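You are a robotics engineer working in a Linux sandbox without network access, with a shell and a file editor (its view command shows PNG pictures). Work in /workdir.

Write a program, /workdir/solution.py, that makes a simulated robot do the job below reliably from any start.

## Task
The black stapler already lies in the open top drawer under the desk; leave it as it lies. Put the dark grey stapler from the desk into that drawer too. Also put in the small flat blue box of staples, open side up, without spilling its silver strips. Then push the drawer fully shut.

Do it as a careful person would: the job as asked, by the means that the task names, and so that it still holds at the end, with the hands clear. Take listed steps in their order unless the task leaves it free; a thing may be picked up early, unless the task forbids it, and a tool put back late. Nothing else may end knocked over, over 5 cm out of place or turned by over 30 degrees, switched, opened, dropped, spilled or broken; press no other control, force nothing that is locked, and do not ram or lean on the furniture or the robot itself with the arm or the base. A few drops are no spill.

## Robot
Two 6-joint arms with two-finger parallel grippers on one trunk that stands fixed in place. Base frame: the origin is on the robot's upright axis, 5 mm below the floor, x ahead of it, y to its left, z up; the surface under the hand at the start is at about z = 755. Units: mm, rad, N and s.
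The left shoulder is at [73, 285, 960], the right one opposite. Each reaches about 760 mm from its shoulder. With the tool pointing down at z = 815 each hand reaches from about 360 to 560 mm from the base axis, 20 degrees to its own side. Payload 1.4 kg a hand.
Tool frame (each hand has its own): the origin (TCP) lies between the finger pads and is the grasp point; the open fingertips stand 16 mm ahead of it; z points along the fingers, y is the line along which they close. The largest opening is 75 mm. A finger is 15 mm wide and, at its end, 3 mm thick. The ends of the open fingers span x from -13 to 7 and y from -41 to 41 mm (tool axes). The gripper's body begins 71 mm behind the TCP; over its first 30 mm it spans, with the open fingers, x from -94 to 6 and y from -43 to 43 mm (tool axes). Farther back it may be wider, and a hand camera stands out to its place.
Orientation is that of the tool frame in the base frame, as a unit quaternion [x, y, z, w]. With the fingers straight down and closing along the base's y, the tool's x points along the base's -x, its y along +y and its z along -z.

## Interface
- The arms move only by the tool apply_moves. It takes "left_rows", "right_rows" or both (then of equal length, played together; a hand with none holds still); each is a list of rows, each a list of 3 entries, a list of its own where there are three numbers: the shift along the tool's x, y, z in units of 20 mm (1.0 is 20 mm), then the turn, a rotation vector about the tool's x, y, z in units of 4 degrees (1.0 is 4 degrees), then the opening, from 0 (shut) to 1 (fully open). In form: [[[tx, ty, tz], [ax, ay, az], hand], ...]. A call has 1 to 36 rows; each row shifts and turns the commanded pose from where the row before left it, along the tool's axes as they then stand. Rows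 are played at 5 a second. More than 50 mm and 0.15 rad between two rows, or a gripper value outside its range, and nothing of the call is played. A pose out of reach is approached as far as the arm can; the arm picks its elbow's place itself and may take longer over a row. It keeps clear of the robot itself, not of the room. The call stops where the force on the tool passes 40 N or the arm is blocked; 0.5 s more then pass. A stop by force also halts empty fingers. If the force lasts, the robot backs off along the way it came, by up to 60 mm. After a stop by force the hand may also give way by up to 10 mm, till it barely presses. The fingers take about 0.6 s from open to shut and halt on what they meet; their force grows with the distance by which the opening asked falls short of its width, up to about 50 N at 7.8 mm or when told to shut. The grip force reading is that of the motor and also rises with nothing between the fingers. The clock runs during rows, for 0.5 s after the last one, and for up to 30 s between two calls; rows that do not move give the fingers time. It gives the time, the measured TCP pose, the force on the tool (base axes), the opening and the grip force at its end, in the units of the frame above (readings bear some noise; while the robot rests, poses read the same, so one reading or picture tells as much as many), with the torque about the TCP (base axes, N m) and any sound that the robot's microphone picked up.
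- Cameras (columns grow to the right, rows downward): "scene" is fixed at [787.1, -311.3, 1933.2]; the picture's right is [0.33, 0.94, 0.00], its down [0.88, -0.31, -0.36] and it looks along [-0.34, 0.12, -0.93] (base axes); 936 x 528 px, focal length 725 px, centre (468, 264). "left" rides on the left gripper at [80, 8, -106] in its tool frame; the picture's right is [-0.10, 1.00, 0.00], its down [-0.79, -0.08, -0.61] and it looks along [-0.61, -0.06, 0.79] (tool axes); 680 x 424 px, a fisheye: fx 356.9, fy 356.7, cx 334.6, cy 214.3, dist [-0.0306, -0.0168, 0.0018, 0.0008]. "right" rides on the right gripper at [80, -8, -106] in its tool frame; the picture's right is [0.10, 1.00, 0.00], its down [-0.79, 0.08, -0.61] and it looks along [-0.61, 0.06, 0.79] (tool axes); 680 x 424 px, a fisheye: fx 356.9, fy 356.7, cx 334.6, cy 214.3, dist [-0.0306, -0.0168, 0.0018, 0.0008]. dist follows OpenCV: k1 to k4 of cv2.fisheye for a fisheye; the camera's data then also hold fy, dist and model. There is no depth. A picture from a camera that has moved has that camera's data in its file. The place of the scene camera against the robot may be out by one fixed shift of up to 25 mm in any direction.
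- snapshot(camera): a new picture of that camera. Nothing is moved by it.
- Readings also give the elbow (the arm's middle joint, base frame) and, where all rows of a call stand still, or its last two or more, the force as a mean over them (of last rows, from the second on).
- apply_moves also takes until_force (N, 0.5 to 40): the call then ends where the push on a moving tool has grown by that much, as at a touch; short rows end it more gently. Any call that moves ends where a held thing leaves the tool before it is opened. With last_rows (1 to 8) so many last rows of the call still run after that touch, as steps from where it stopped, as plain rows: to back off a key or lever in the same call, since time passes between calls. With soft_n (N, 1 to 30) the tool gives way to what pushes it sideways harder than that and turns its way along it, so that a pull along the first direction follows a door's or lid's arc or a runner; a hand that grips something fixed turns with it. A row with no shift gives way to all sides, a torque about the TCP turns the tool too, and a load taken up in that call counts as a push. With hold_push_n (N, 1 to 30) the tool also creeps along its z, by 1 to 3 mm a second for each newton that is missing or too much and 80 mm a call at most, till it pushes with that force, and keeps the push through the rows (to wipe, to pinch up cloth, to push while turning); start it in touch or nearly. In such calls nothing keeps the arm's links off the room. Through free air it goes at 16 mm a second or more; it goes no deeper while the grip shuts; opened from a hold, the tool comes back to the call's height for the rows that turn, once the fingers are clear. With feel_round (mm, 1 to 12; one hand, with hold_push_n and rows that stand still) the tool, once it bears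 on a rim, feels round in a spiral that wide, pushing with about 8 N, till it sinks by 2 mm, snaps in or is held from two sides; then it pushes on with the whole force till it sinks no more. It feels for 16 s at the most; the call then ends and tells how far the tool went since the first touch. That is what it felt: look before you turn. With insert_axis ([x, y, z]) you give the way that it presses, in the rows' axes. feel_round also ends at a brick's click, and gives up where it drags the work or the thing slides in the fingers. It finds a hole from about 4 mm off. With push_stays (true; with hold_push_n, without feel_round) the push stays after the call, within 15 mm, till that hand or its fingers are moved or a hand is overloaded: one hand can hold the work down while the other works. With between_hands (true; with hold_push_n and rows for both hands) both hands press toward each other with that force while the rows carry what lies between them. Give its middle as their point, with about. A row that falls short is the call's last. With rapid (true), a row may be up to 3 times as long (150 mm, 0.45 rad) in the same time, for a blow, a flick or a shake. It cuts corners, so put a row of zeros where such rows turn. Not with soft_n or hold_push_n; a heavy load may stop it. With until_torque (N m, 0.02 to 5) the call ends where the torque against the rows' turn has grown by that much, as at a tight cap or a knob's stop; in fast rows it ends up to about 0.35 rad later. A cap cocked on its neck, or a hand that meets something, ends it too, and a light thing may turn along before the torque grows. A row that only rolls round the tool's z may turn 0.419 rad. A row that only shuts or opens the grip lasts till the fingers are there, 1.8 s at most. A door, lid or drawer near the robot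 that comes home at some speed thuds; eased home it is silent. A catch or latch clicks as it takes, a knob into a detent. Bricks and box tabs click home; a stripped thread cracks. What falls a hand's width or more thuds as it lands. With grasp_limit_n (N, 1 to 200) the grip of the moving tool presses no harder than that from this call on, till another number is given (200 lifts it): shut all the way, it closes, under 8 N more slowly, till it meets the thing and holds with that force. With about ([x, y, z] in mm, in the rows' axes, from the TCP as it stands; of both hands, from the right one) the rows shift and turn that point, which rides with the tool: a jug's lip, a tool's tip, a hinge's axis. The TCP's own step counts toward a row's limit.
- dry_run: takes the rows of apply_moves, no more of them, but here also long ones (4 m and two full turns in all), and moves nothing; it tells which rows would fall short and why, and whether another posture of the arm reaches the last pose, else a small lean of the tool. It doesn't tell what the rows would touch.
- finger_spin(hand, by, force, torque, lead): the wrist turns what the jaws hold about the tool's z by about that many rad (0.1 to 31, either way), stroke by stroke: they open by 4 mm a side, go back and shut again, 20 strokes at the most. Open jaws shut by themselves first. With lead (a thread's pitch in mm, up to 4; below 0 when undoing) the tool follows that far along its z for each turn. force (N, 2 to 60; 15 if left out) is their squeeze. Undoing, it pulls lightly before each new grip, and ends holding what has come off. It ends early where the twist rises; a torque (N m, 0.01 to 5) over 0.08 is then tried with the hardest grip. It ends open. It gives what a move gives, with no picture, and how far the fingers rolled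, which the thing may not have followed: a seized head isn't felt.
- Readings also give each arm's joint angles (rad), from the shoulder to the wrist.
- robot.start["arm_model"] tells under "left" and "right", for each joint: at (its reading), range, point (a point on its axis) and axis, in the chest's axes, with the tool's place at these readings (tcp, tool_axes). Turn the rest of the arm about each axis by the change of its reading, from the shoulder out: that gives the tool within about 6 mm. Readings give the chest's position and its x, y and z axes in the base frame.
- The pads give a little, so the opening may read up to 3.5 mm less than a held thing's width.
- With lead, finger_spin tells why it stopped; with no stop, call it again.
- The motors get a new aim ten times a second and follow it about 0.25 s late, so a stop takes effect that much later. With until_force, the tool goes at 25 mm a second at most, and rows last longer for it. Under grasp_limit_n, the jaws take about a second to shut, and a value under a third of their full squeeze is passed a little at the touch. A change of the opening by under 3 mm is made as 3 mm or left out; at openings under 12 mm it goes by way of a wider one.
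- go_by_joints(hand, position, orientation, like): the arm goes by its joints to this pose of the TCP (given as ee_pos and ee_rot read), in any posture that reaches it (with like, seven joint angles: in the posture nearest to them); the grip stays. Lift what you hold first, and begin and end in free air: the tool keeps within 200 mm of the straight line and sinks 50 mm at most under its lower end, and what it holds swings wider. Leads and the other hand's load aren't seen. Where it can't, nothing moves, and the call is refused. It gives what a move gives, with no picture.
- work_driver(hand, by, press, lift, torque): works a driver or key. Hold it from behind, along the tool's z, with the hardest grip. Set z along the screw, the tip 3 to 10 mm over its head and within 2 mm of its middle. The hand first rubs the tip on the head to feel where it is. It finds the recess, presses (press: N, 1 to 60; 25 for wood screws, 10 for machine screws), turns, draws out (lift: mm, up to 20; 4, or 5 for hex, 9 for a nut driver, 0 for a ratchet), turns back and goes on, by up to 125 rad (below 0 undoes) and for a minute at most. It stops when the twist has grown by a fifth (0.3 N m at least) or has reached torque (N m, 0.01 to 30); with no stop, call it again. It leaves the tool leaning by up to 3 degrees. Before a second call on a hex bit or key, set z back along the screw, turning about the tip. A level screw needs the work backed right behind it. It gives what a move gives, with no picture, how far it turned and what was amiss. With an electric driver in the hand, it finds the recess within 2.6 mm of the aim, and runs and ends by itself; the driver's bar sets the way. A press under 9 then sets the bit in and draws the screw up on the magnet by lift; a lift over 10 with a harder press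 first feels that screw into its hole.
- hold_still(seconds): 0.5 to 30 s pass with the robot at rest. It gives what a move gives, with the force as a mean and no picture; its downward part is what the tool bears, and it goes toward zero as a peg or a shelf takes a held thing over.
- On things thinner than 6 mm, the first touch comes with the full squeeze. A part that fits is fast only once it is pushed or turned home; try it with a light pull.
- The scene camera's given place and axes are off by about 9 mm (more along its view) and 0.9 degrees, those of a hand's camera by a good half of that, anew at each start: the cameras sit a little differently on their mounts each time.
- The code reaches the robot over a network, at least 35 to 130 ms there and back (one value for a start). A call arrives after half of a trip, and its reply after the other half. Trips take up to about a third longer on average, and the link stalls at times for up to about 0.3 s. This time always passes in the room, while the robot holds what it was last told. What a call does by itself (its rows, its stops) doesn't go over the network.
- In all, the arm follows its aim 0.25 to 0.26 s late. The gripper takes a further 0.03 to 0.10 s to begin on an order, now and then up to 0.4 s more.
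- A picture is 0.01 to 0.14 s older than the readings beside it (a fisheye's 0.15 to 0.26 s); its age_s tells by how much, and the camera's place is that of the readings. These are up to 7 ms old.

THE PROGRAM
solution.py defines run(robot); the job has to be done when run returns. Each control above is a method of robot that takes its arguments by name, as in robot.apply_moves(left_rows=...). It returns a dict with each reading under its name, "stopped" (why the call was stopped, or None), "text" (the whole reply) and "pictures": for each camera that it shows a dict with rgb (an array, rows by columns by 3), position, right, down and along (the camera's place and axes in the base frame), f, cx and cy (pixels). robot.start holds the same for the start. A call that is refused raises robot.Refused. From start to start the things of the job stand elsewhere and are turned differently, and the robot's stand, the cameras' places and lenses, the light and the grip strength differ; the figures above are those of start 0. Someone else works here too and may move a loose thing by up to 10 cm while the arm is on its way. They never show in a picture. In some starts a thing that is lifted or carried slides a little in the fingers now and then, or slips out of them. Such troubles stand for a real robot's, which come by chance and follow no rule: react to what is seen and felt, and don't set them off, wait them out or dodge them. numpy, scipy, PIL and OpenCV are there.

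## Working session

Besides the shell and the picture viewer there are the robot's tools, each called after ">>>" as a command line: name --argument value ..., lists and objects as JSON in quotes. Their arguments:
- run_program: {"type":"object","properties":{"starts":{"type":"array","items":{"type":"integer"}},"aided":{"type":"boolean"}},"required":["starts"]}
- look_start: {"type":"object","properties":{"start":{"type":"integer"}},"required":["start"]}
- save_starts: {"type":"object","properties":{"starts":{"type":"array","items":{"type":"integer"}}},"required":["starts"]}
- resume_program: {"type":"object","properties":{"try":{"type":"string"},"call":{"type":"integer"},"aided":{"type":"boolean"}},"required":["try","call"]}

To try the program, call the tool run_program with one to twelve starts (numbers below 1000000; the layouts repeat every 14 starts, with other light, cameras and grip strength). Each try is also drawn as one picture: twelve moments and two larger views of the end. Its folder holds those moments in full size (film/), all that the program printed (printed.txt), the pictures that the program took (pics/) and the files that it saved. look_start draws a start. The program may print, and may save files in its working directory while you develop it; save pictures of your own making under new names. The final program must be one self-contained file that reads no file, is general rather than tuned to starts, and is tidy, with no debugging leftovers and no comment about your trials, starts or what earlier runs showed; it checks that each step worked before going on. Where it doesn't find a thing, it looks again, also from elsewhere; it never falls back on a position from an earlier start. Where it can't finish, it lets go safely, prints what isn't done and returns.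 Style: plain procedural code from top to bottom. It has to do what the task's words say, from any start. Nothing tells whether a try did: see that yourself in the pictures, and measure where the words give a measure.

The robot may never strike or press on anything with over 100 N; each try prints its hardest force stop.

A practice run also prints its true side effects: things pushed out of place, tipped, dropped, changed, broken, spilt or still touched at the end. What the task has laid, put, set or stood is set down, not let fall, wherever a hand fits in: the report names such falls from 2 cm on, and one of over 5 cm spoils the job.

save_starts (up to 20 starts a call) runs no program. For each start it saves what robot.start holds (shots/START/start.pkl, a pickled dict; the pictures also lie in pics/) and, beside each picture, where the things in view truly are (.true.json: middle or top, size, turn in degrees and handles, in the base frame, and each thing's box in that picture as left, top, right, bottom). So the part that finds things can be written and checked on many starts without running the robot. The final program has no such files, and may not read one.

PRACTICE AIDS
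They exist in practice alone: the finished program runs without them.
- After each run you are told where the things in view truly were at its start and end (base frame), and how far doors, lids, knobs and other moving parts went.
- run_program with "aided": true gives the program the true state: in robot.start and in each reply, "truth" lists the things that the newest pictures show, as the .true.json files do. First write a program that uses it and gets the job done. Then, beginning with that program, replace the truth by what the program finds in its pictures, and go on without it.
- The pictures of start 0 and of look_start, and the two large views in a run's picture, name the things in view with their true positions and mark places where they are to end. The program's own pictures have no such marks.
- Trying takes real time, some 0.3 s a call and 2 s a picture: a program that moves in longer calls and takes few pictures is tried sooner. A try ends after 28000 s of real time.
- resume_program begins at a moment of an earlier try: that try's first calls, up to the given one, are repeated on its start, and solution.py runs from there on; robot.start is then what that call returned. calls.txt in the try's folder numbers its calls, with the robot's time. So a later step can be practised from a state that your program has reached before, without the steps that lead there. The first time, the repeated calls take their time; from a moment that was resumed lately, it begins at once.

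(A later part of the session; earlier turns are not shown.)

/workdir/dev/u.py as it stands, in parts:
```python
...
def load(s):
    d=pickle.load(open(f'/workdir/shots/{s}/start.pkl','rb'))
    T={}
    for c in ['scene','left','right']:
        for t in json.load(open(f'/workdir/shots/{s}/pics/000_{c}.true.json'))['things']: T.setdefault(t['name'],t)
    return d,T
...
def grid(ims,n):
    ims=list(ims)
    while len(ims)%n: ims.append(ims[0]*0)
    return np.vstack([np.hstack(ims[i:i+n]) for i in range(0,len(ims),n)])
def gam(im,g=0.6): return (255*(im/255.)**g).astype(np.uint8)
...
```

```bash
cd /workdir/dev; cat > logger.py <<'E'


# ---- development logger
import pickle as _pk, time as _tm, traceback as _tb
_run = run
class _Log:
    def __init__(s, r): s._r = r; s.log = [("start", {}, r.start)]; s.start = r.start; s.Refused = r.Refused
    def __getattr__(s, n):
        f = getattr(s._r, n)
        def g(*a, **k):
            try: out = f(*a, **k)
            except s.Refused as e:
                s.log.append((n, k, {"refused": str(e)})); raise
            s.log.append((n, k, out)); return out
        return g
def run(robot):
    r = _Log(robot)
    try: _run(r)
    except Exception: _tb.print_exc(file=__import__("sys").stdout)
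    _pk.dump(r.log, open("log.pkl", "wb"))
    print("cpu %.0f s, calls %d" % (_tm.process_time(), len(r.log)))
E
cat > e1.py <<'E'
import numpy as np
from scipy.spatial.transform import Rotation as Rot
np.set_printoptions(precision=1,suppress=True,linewidth=170)
def tool(yaw,tilt):
    return (Rot.from_euler('z',yaw,degrees=True)*Rot.from_euler('y',180-tilt,degrees=True)).as_matrix()
def rows(p0,R0,p1,R1,g,v=30,w=.12):
    rv=Rot.from_matrix(R0.T@R1).as_rotvec()
    n=max(1,int(np.ceil(max(np.linalg.norm(p1-p0)/v,np.linalg.norm(rv)/w))))
    out=[]
    for i in range(n):
        R=R0@Rot.from_rotvec(rv*i/n).as_matrix()
        out.append([(R.T@(p1-p0)/n/20).tolist(),(np.degrees(rv)/n/4).tolist(),g])
    return out
def run(robot):
    s=robot.start
    cmd={h:(np.array(s[h+'_ee_pos']),Rot.from_quat(s[h+'_ee_rot']).as_matrix()) for h in('left','right')}
    def go(h,p,yaw,tilt,g=1,shot=True,scene=False):
        p=np.array(p,float);R=tool(yaw,tilt)
        r=robot.apply_moves(**{h+'_rows':rows(*cmd[h],p,R,g)})
        cmd[h]=(p,R)
        print(h,p,yaw,tilt,'err',r[h+'_ee_pos']-p,np.degrees((Rot.from_quat(r[h+'_ee_rot'])*Rot.from_matrix(R).inv()).as_rotvec()),'F',r[h+'_force'],r['stopped'],list(r['pictures']),r['clock'])
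        if shot:
            q=robot.snapshot(camera=h)
        if scene: robot.snapshot(camera='scene')
        return r
    r=go('left',(300,250,950),-20,0,scene=True); print(r['text'],r.keys())
    q=robot.snapshot(camera='right');print(q['text'],q.keys())
    q=robot.dry_run(right_rows=[[[-20,0,20],[0,0,0],1]]);print(q)
    go('right',(300,-300,950),0,0,scene=True)
    for i in range(3): go('right',(300,-300,950),0,0,shot=False)
    for i in range(1,6): go('right',(300,-300+2*i,950),0,0,shot=False)
    for i in range(1,6): go('right',(300,-290-2*i,950),0,0,shot=False)
    go('right',(350,-300,900),0,0)
    go('right',(350,-300,900),45,0,scene=True)
    go('right',(400,-400,900),90,0,scene=True)
    go('right',(400,-250,900),-45,0,scene=True)
    go('right',(450,-100,900),-45,0,scene=True)
    go('right',(400,-330,860),0,0)
    go('right',(400,-330,860),0,20,scene=True)
    go('right',(415,-361,815),-5,20)
    go('right',(415,-361,815),-5,0)
    go('right',(415,-361,815),-5,0,g=0.5)
    go('right',(415,-361,815),-5,0,g=0)
    go('right',(300,-361,900),0,-15)
    go('right',(240,-370,880),0,0)
    go('right',(400,-150,900),0,0)
    go('right',(440,-140,750),20,0,scene=True)
    go('right',(440,-140,620),20,10,scene=True)
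    go('right',(460,-140,620),70,10,scene=True)
    go('right',(440,-140,900),20,0)
    go('right',(300,-450,950),0,0)
    go('left',(400,100,850),-30,0,scene=True)
    go('left',(450,200,750),-70,0,scene=True)
    go('left',(500,200,700),-70,25,scene=True)
    go('left',(400,0,900),-90,0,scene=True)
E
cat e1.py logger.py > ../solution.py
```

```text
(no output)
```

>>> run_program --starts '[0,14]' --aided true

```text
start 0: the program ran to its end; ended at 59 s after 79 calls; force stops 0; side effects: none; picture: runs/002_start0/film.png
truly, at the start (base frame, mm): grey stapler middle [236.0, -370.0, 771.0], turned 89.0 degrees; top desk drawer top [525.0, -103.0, 475.0], turned 175.0 degrees; staple box middle [415.0, -361.0, 762.0], turned 175.0 degrees; top drawer middle [527.0, -90.0, 502.0], slid to 341.0 (shut 0.0, open 350.0); grey stapler lever middle [228.0, -370.0, 799.0], turned to -0.0 degrees (shut 0.0, open 10.0); grey stapler magazine middle [240.0, -370.0, 787.0], turned to 0.0 degrees (shut 0.0, open 6.0); grey stapler tray middle [225.0, -370.0, 782.0], slid to 0.2 (shut 0.0, open 82.0); staple strip middle [389.0, -361.0, 762.0], turned 178.0 degrees; staple strip middle [415.0, -362.0, 762.0], turned 175.0 degrees; staple strip middle [441.0, -363.0, 762.0], turned 172.0 degrees; drawer key middle [388.0, 91.0, 585.0], turned to 0.0 degrees (shut 0.0, open 90.0)
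truly, at the end (base frame, mm): grey stapler middle [236.0, -370.0, 771.0], turned 89.0 degrees; top desk drawer top [525.0, -103.0, 475.0], turned 175.0 degrees; staple box middle [415.0, -361.0, 762.0], turned 175.0 degrees; top drawer middle [527.0, -90.0, 502.0], slid to 341.0 (shut 0.0, open 350.0); grey stapler lever middle [228.0, -370.0, 799.0], turned to -0.0 degrees (shut 0.0, open 10.0); staple strip middle [389.0, -361.0, 762.0], turned 178.0 degrees; staple strip middle [415.0, -362.0, 762.0], turned 175.0 degrees; staple strip middle [441.0, -363.0, 762.0], turned 172.0 degrees; drawer key middle [388.0, 91.0, 585.0], turned to 0.0 degrees (shut 0.0, open 90.0)
truly, parts that move: top drawer slides from 0 (shut) to 350 (open) mm: 341 at the start, 341 to 341 on the way, 341 at the end; grey stapler lever turns from 0 (shut) to 10 (open) degrees: -0 at the start, -0 to -0 on the way, -0 at the end; grey stapler magazine turns from 0 (shut) to 6 (open) degrees: 0 at the start, 0 to 0 on the way, 0 at the end; grey stapler tray slides from 0 (shut) to 82 (open) mm: 0.2 at the start, 0.2 to 0.2 on the way, 0.2 at the end; drawer key turns from 0 (shut) to 90 (open) degrees: 0 at the start, 0 to 0 on the way, 0 at the end; grey stapler release button slides from 0 (shut) to 3 (open) mm: -0 at the start, -0 to -0 on the way, -0 at the end; black stapler lever turns from 0 (shut) to 12 (open) degrees: -0 at the start, -0 to -0 on the way, -0 at the end; lock bar slides from 0 (shut) to 6 (open) mm: -0 at the start, -0 to -0 on the way, -0 at the end
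[-3.1  1.4  0.3] [-0.1  0.5 -0.2] F [-1.8, 0.7, -0.8] None [] 12.8
right [ 300. -300.  950.] 0 0 err [-3.3  1.2  0.2] [-0.1  0.5 -0.2] F [-1.9, 0.5, -1.1] None [] 13.6
right [ 350. -300.  900.] 0 0 err [-4.6  1.2 -1. ] [-0.1  0.3 -0.1] F [-5.1, 0.3, -1.1] None [] 14.7
right [ 350. -300.  900.] 45 0 err [ 0.  -0.7 -1.3] [-0.2  0.4 -0.6] F [3.2, -0.2, 1.2] None [] 16.7
right [ 400. -400.  900.] 90 0 err [-1.7  0.8  1.2] [-0.3  0.   0. ] F [0.1, 0.9, 0.6] None [] 18.8
right [ 400. -250.  900.] -45 0 err [ 0.5 -1.1 -2.2] [0.1 0.7 0.1] F [3.8, -0.4, -0.7] None [] 23.5
right [ 450. -100.  900.] -45 0 err [-0.6 -0.9  3.3] [0.3 0.  0.1] F [-9.9, -4.9, -2.8] None [] 25.4
right [ 400. -330.  860.] 0 0 err [-1.7  0.1 -3.6] [-0.2  0.8 -0.2] F [-0.4, 0.6, -0.8] None [] 27.7
right [ 400. -330.  860.] 0 20 err [-0.2  0.  -2.2] [-0.4  0.4 -0.3] F [6.4, 0.4, -0.7] None [] 28.9
right [ 415. -361.  815.] -5 20 err [-3.6  0.  -1.5] [-0.1  0.8  0.1] F [-4.1, 0.7, 0.8] None [] 29.9
right [ 415. -361.  815.] -5 0 err [-1.2 -0.8  1. ] [ 0.2 -0.4  0.2] F [-7.6, 0.4, 0.4] None [] 31.2
right [ 415. -361.  815.] -5 0 err [-0.9 -0.5  1.1] [-0.  -0.3  0.3] F [-3.5, 0.2, -0.1] None [] 32.2
right [ 415. -361.  815.] -5 0 err [-0.8 -1.1  0.9] [ 0.1 -0.1  0.1] F [-4.5, 0.3, -0.1] None [] 33.2
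right [ 300. -361.  900.] 0 -15 err [ 2.   0.9 -1.3] [ 0.1 -0.1 -0.4] F [5.4, 0.2, 0.1] None [] 34.8
right [ 240. -370.  880.] 0 0 err [ 1.2 -0.4  1.2] [-0.3  0.2 -0.3] F [3.7, -0.3, 0.7] None [] 36.0
right [ 400. -150.  900.] 0 0 err [-1.  -0.4  1.1] [ 0.1 -0.2 -0.1] F [-8.6, -4.4, -2.9] None [] 38.7
right [ 440. -140.  750.] 20 0 err [-0.3 -2.4  3.4] [-0.   0.2 -0.7] F [-8.4, -3.6, 1.9] None [] 40.5
right [ 440. -140.  620.] 20 10 err [4.5 1.3 6.2] [ 0.3 -0.4 -0.2] F [2.7, 0.6, -0.6] None [] 42.4
right [ 460. -140.  620.] 70 10 err [ 3.2 -0.9  3.2] [ 0.1 -0.7 -0.4] F [-2.6, -1.0, 2.6] None [] 44.7
right [ 440. -140.  900.] 20 0 err [-1.9  0.8 -6.6] [-0.2  1.   0.4] F [6.7, 2.6, -0.4] None [] 47.3
right [ 300. -450.  950.] 0 0 err [-1.3  1.5 -4.6] [ 0.1  0.8 -0.2] F [-2.6, 2.3, -2.8] None [] 50.3
left [400. 100. 850.] -30 0 err [1.  2.6 2.4] [-0.1 -0.1 -0. ] F [-7.6, 5.2, -1.2] None [] 52.4
left [450. 200. 750.] -70 0 err [ 2.3 -2.8  4.5] [-0.2 -0.9 -0. ] F [0.0, -0.6, 2.2] None [] 54.3
left [500. 200. 700.] -70 25 err [ 2.4 -2.1  4.8] [ 0.3 -0.5  0.3] F [-0.3, -0.4, 1.3] None [] 55.8
left [400.   0. 900.] -90 0 err [-0.7  0.5  1.6] [-0.6  0.1 -0.2] F [-9.8, 9.2, -1.5] None [] 58.5
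cpu 1 s, calls 80

start 14: the program ran to its end; ended at 60 s after 79 calls; force stops 0; side effects: none; picture: runs/002_start14/film.png
truly, at the start (base frame, mm): grey stapler middle [236.0, -370.0, 760.0], turned 89.0 degrees; top desk drawer top [525.0, -103.0, 464.0], turned 175.0 degrees; staple box middle [415.0, -361.0, 751.0], turned 175.0 degrees; top drawer middle [527.0, -90.0, 491.0], slid to 341.0 (shut 0.0, open 350.0); grey stapler lever middle [228.0, -370.0, 788.0], turned to -0.0 degrees (shut 0.0, open 10.0); grey stapler magazine middle [240.0, -370.0, 776.0], turned to 0.0 degrees (shut 0.0, open 6.0); grey stapler tray middle [225.0, -370.0, 771.0], slid to 0.2 (shut 0.0, open 82.0); staple strip middle [389.0, -361.0, 751.0], turned 178.0 degrees; staple strip middle [415.0, -362.0, 751.0], turned 175.0 degrees; staple strip middle [441.0, -363.0, 751.0], turned 172.0 degrees; drawer key middle [388.0, 91.0, 573.0], turned to 0.0 degrees (shut 0.0, open 90.0)
truly, at the end (base frame, mm): grey stapler middle [236.0, -370.0, 760.0], turned 89.0 degrees; top desk drawer top [525.0, -103.0, 464.0], turned 175.0 degrees; staple box middle [415.0, -361.0, 751.0], turned 175.0 degrees; top drawer middle [527.0, -90.0, 491.0], slid to 341.0 (shut 0.0, open 350.0); grey stapler lever middle [228.0, -370.0, 788.0], turned to -0.0 degrees (shut 0.0, open 10.0); staple strip middle [389.0, -361.0, 751.0], turned 178.0 degrees; staple strip middle [415.0, -362.0, 751.0], turned 175.0 degrees; staple strip middle [441.0, -363.0, 751.0], turned 172.0 degrees; drawer key middle [388.0, 91.0, 573.0], turned to 0.0 degrees (shut 0.0, open 90.0)
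truly, parts that move: top drawer slides from 0 (shut) to 350 (open) mm: 341 at the start, 341 to 341 on the way, 341 at the end; grey stapler lever turns from 0 (shut) to 10 (open) degrees: -0 at the start, -0 to -0 on the way, -0 at the end; grey stapler magazine turns from 0 (shut) to 6 (open) degrees: 0 at the start, 0 to 0 on the way, 0 at the end; grey stapler tray slides from 0 (shut) to 82 (open) mm: 0.2 at the start, 0.2 to 0.2 on the way, 0.2 at the end; drawer key turns from 0 (shut) to 90 (open) degrees: 0 at the start, 0 to 0 on the way, 0 at the end; grey stapler release button slides from 0 (shut) to 3 (open) mm: -0 at the start, -0 to -0 on the way, -0 at the end; black stapler lever turns from 0 (shut) to 12 (open) degrees: -0 at the start, -0 to -0 on the way, -0 at the end; lock bar slides from 0 (shut) to 6 (open) mm: -0 at the start, -0 to -0 on the way, -0 at the end
6 -0.5 -0.6] [ 0.   0.  -0.1] F [-1.3, 0.9, -1.0] None [] 13.4
right [ 300. -300.  950.] 0 0 err [-1.5  0.2 -0.7] [ 0.   0.  -0.1] F [-2.1, 0.6, -1.0] None [] 14.2
right [ 350. -300.  900.] 0 0 err [-1.9 -1.2  0.3] [ 0.   0.1 -0.1] F [-3.9, 1.2, -0.5] None [] 15.3
right [ 350. -300.  900.] 45 0 err [-0.8 -0.6 -2.2] [-0.1  0.5 -0.3] F [4.4, -0.2, 1.1] None [] 17.4
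right [ 400. -400.  900.] 90 0 err [-1.2  0.4  0.3] [-0.1 -0.2 -0.2] F [-4.4, 1.0, -1.4] None [] 19.5
right [ 400. -250.  900.] -45 0 err [ 0.5 -0.5 -3.9] [0.  0.6 0.2] F [2.3, -0.2, -0.8] None [] 24.3
right [ 450. -100.  900.] -45 0 err [-1.3 -2.   2.6] [ 0.4 -0.2  0.2] F [-9.8, -4.6, -2.2] None [] 26.2
right [ 400. -330.  860.] 0 0 err [-0.4  0.  -3.6] [0.  0.5 0. ] F [-2.6, 1.0, -0.7] None [] 28.7
right [ 400. -330.  860.] 0 20 err [ 0.6 -0.3 -1.5] [-0.2  0.5 -0.2] F [4.9, -0.5, -0.3] None [] 29.9
right [ 415. -361.  815.] -5 20 err [ 0.7 -1.7  2.1] [-0.2 -0.3  0.2] F [-3.1, 1.2, 1.0] None [] 31.1
right [ 415. -361.  815.] -5 0 err [-1.5 -1.4  1.4] [ 0.2 -0.2  0.3] F [-6.8, 1.1, 1.2] None [] 32.4
right [ 415. -361.  815.] -5 0 err [-0.8 -1.2  1.2] [ 0.2 -0.1  0.3] F [-4.1, 0.5, -0.7] None [] 33.4
right [ 415. -361.  815.] -5 0 err [-0.3 -1.4  1.1] [ 0.2 -0.4  0.3] F [-2.5, 0.3, 1.2] None [] 34.5
right [ 300. -361.  900.] 0 -15 err [ 3.4 -0.6 -4.4] [ 0.3 -0.1 -0.3] F [2.1, 0.8, -0.7] None [] 36.1
right [ 240. -370.  880.] 0 0 err [ 1.9 -1.4 -1.5] [-0.2  0.5 -0. ] F [4.7, -0.4, 0.1] None [] 37.4
right [ 400. -150.  900.] 0 0 err [ 1.2 -2.   1.9] [ 0.2 -0.2  0.3] F [-6.0, -3.3, -1.6] None [] 40.0
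right [ 440. -140.  750.] 20 0 err [-1.8 -1.8  1. ] [-0.2  0.2 -0.7] F [-5.8, -2.7, 1.1] None [] 41.9
right [ 440. -140.  620.] 20 10 err [5.3 2.7 6.4] [ 0.4 -0.5 -0.2] F [-1.6, -1.2, 2.4] None [] 43.6
right [ 460. -140.  620.] 70 10 err [1.2 0.7 4.6] [ 0.1 -0.5 -0.5] F [-3.9, -0.7, 3.0] None [] 46.0
right [ 440. -140.  900.] 20 0 err [-4.2  1.4 -7.3] [-0.   0.9  0.6] F [3.6, 0.9, -1.0] None [] 48.7
right [ 300. -450.  950.] 0 0 err [-3.2 -0.4 -6.4] [ 0.3  0.9 -0.2] F [1.9, -0.8, -0.6] None [] 51.8
left [400. 100. 850.] -30 0 err [-2.4  2.8  4.2] [-0.  -0.1 -0. ] F [-7.1, 4.5, -0.8] None [] 53.8
left [450. 200. 750.] -70 0 err [-0.2 -1.9  3.2] [ 0.1 -0.3 -0. ] F [-1.1, 0.1, 0.5] None [] 55.8
left [500. 200. 700.] -70 25 err [-1.7 -0.6  5.5] [ 0.6 -0.2  0.2] F [-4.4, -0.2, 2.3] None [] 57.3
left [400.   0. 900.] -90 0 err [ 1.1 -0.1  2.7] [-0.6  0.1 -0.2] F [-2.2, 2.4, -1.5] None [] 60.1
cpu 1 s, calls 80
```

```bash
cd /workdir; ls runs/002_start0 runs/002_start0/pics | head -20; head -c 5200 runs/002_start0/printed.txt | grep -v '^left_\|^right_\|^chest' | cut -c1-700; df -h /workdir | tail -1; cd dev; cat > t.py <<'E'
from u import *
L=pickle.load(open('../runs/002_start14/log.pkl','rb'))
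S=[o['pictures']['scene']['rgb'][...,::-1] for n,k,o in L if 'scene' in o.get('pictures',{})]
print(len(S))
cv2.imwrite('v.png',gam(grid([S[i] for i in (4,6,9,12)],2),.7))
S=[o['pictures']['right']['rgb'][...,::-1] for n,k,o in L if 'right' in o.get('pictures',{})]
cv2.imwrite('v2.png',grid([S[i] for i in (8,10,11,13,15,18)],2))
E
python3 t.py
```

```text
runs/002_start0:
calls.txt
film
film.png
log.pkl
pics
printed.txt
solution.py

runs/002_start0/pics:
000_left.json
000_left.png
000_right.json
000_right.png
000_scene.json
000_scene.png
002_left.json
002_left.png
003_scene.json
003_scene.png
left [300. 250. 950.] -20 0 err [ 1.   1.3 -1.9] [0.4 0.2 0.2] F [2.7, -2.4, 2.0] None [] 2.4
clock: 2.4
left joints allow a turn about the tool's z of: [1.92, -2.269]
taken dict_keys(['stopped', 'text', 'taken', 'truth', 'pictures'])
{'stopped': None, 'text': "right hand would fall short: row 1 (row 1: the arm can't take that pose from this posture; short by 170.0 mm and 0.0 rad; no clear posture reaches the last pose from here)", 'right hand would fall short': "row 1 (row 1: the arm can't take that pose from this posture; short by 170.0 mm and 0.0 rad; no clear posture reaches the last pose from here)", 'truth': [{'name': 'grey stapler', 'centre': [236.0, -370.0, 771.0], 'size': [42.0, 138.0, 32.0], 'yaw': 89.0, 'tilt': 0, 'foot_top_z': [755.0, 787.0]}, {'name': 'top desk drawer', 'top': [525.0, -103.0, 475.0], 'size': [280.0, 320.0], 'yaw': 175.0}, {'name': 'staple box', 'centre': [415.0, -361.0, 762.0], 'size': [85.0,
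right [ 300. -300.  950.] 0 0 err [-3.4  0.8  0.6] [ 0.   0.3 -0.2] F [0.0, 0.9, -0.1] None [] 3.6
right [ 300. -300.  950.] 0 0 err [-3.4  0.7  0.6] [-0.1  0.3 -0.2] F [-2.9, 1.7, -0.7] None [] 4.5
right [ 300. -300.  950.] 0 0 err [-3.4  0.7  0.6] [-0.1  0.3 -0.2] F [-2.0, 1.5, -0.6] None [] 5.3
right [ 300. -300.  950.] 0 0 err [-3.4  0.7  0.6] [-0.1  0.3 -0.2] F [-2.0, 0.8, -1.3] None [] 6.0
right [ 300. -298.  950.] 0 0 err [-3.4 -0.6  0.7] [-0.1  0.5 -0. ] F [-3.4, -0.2, -0.3] None [] 6.8
right [ 300. -296.  950.] 0 0 err [-3.4 -1.3  0.4] [-0.1  0.5 -0. ] F [-3.3, -2.0, -1.3] None [] 7.5
right [ 300. -294.  950.] 0 0 err [-3.3 -1.3  0.4] [-0.1  0.5  0.1] F [-4.0, -1.4, -1.0] None [] 8.3
right [ 300. -292.  950.] 0 0 err [-3.3 -1.6  0.4] [-0.1  0.5  0.1] F [-1.8, -1.5, -1.1] None [] 9.1
right [ 300. -290.  950.] 0 0 err [-3.4 -1.4  0.3] [-0.1  0.5  0.1] F [-3.2, -1.8, -1.0] None [] 9.8
right [ 300. -292.  950.] 0 0 err [-3.2 -0.3  0.2] [-0.1  0.5 -0.1] F [-1.8, 0.6, -0.6] None [] 10.6
right [ 300. -294.  950.] 0 0 err [-3.3  0.6  0.3] [-0.1  0.5 -0.1] F [-1.3, 0.0, -0.4] None [] 11.3
right [ 300. -296.  950.] 0 0 err [-3.3  1.7  0.5] [-0.1  0.5 -0.2] F [-0.3, 1.0, -0.7] None [] 12.1
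right [ 300. -298.  950.] 0 0 err [-3.1  1.4  0.3] [-0.1  0.5 -0.2] F [-1.8, 0.7, -0.8] None [] 12.8
right [ 300. -300.  950.] 0 0 err [-3.3  1.2  0.2] [-0.1  0.5 -0.2] F [-1.9, 0.5, -1.1] None [] 13.6
right [ 350. -300.  900.] 0 0 err [-4.6  1.2 -1. ] [-0.1  0.3 -0.1] F [-5.1, 0.3, -1.1] None [] 14.7
right [ 350. -300.  900.] 45 0 err [ 0.  -0.7 -1.3] [-0.2  0.4 -0.6] F [3.2, -0.2, 1.2] None [] 16.7
right [ 400. -400.  900.] 90 0 err [-
/dev/vda        252G  1.6G   80G   2% /
15
```

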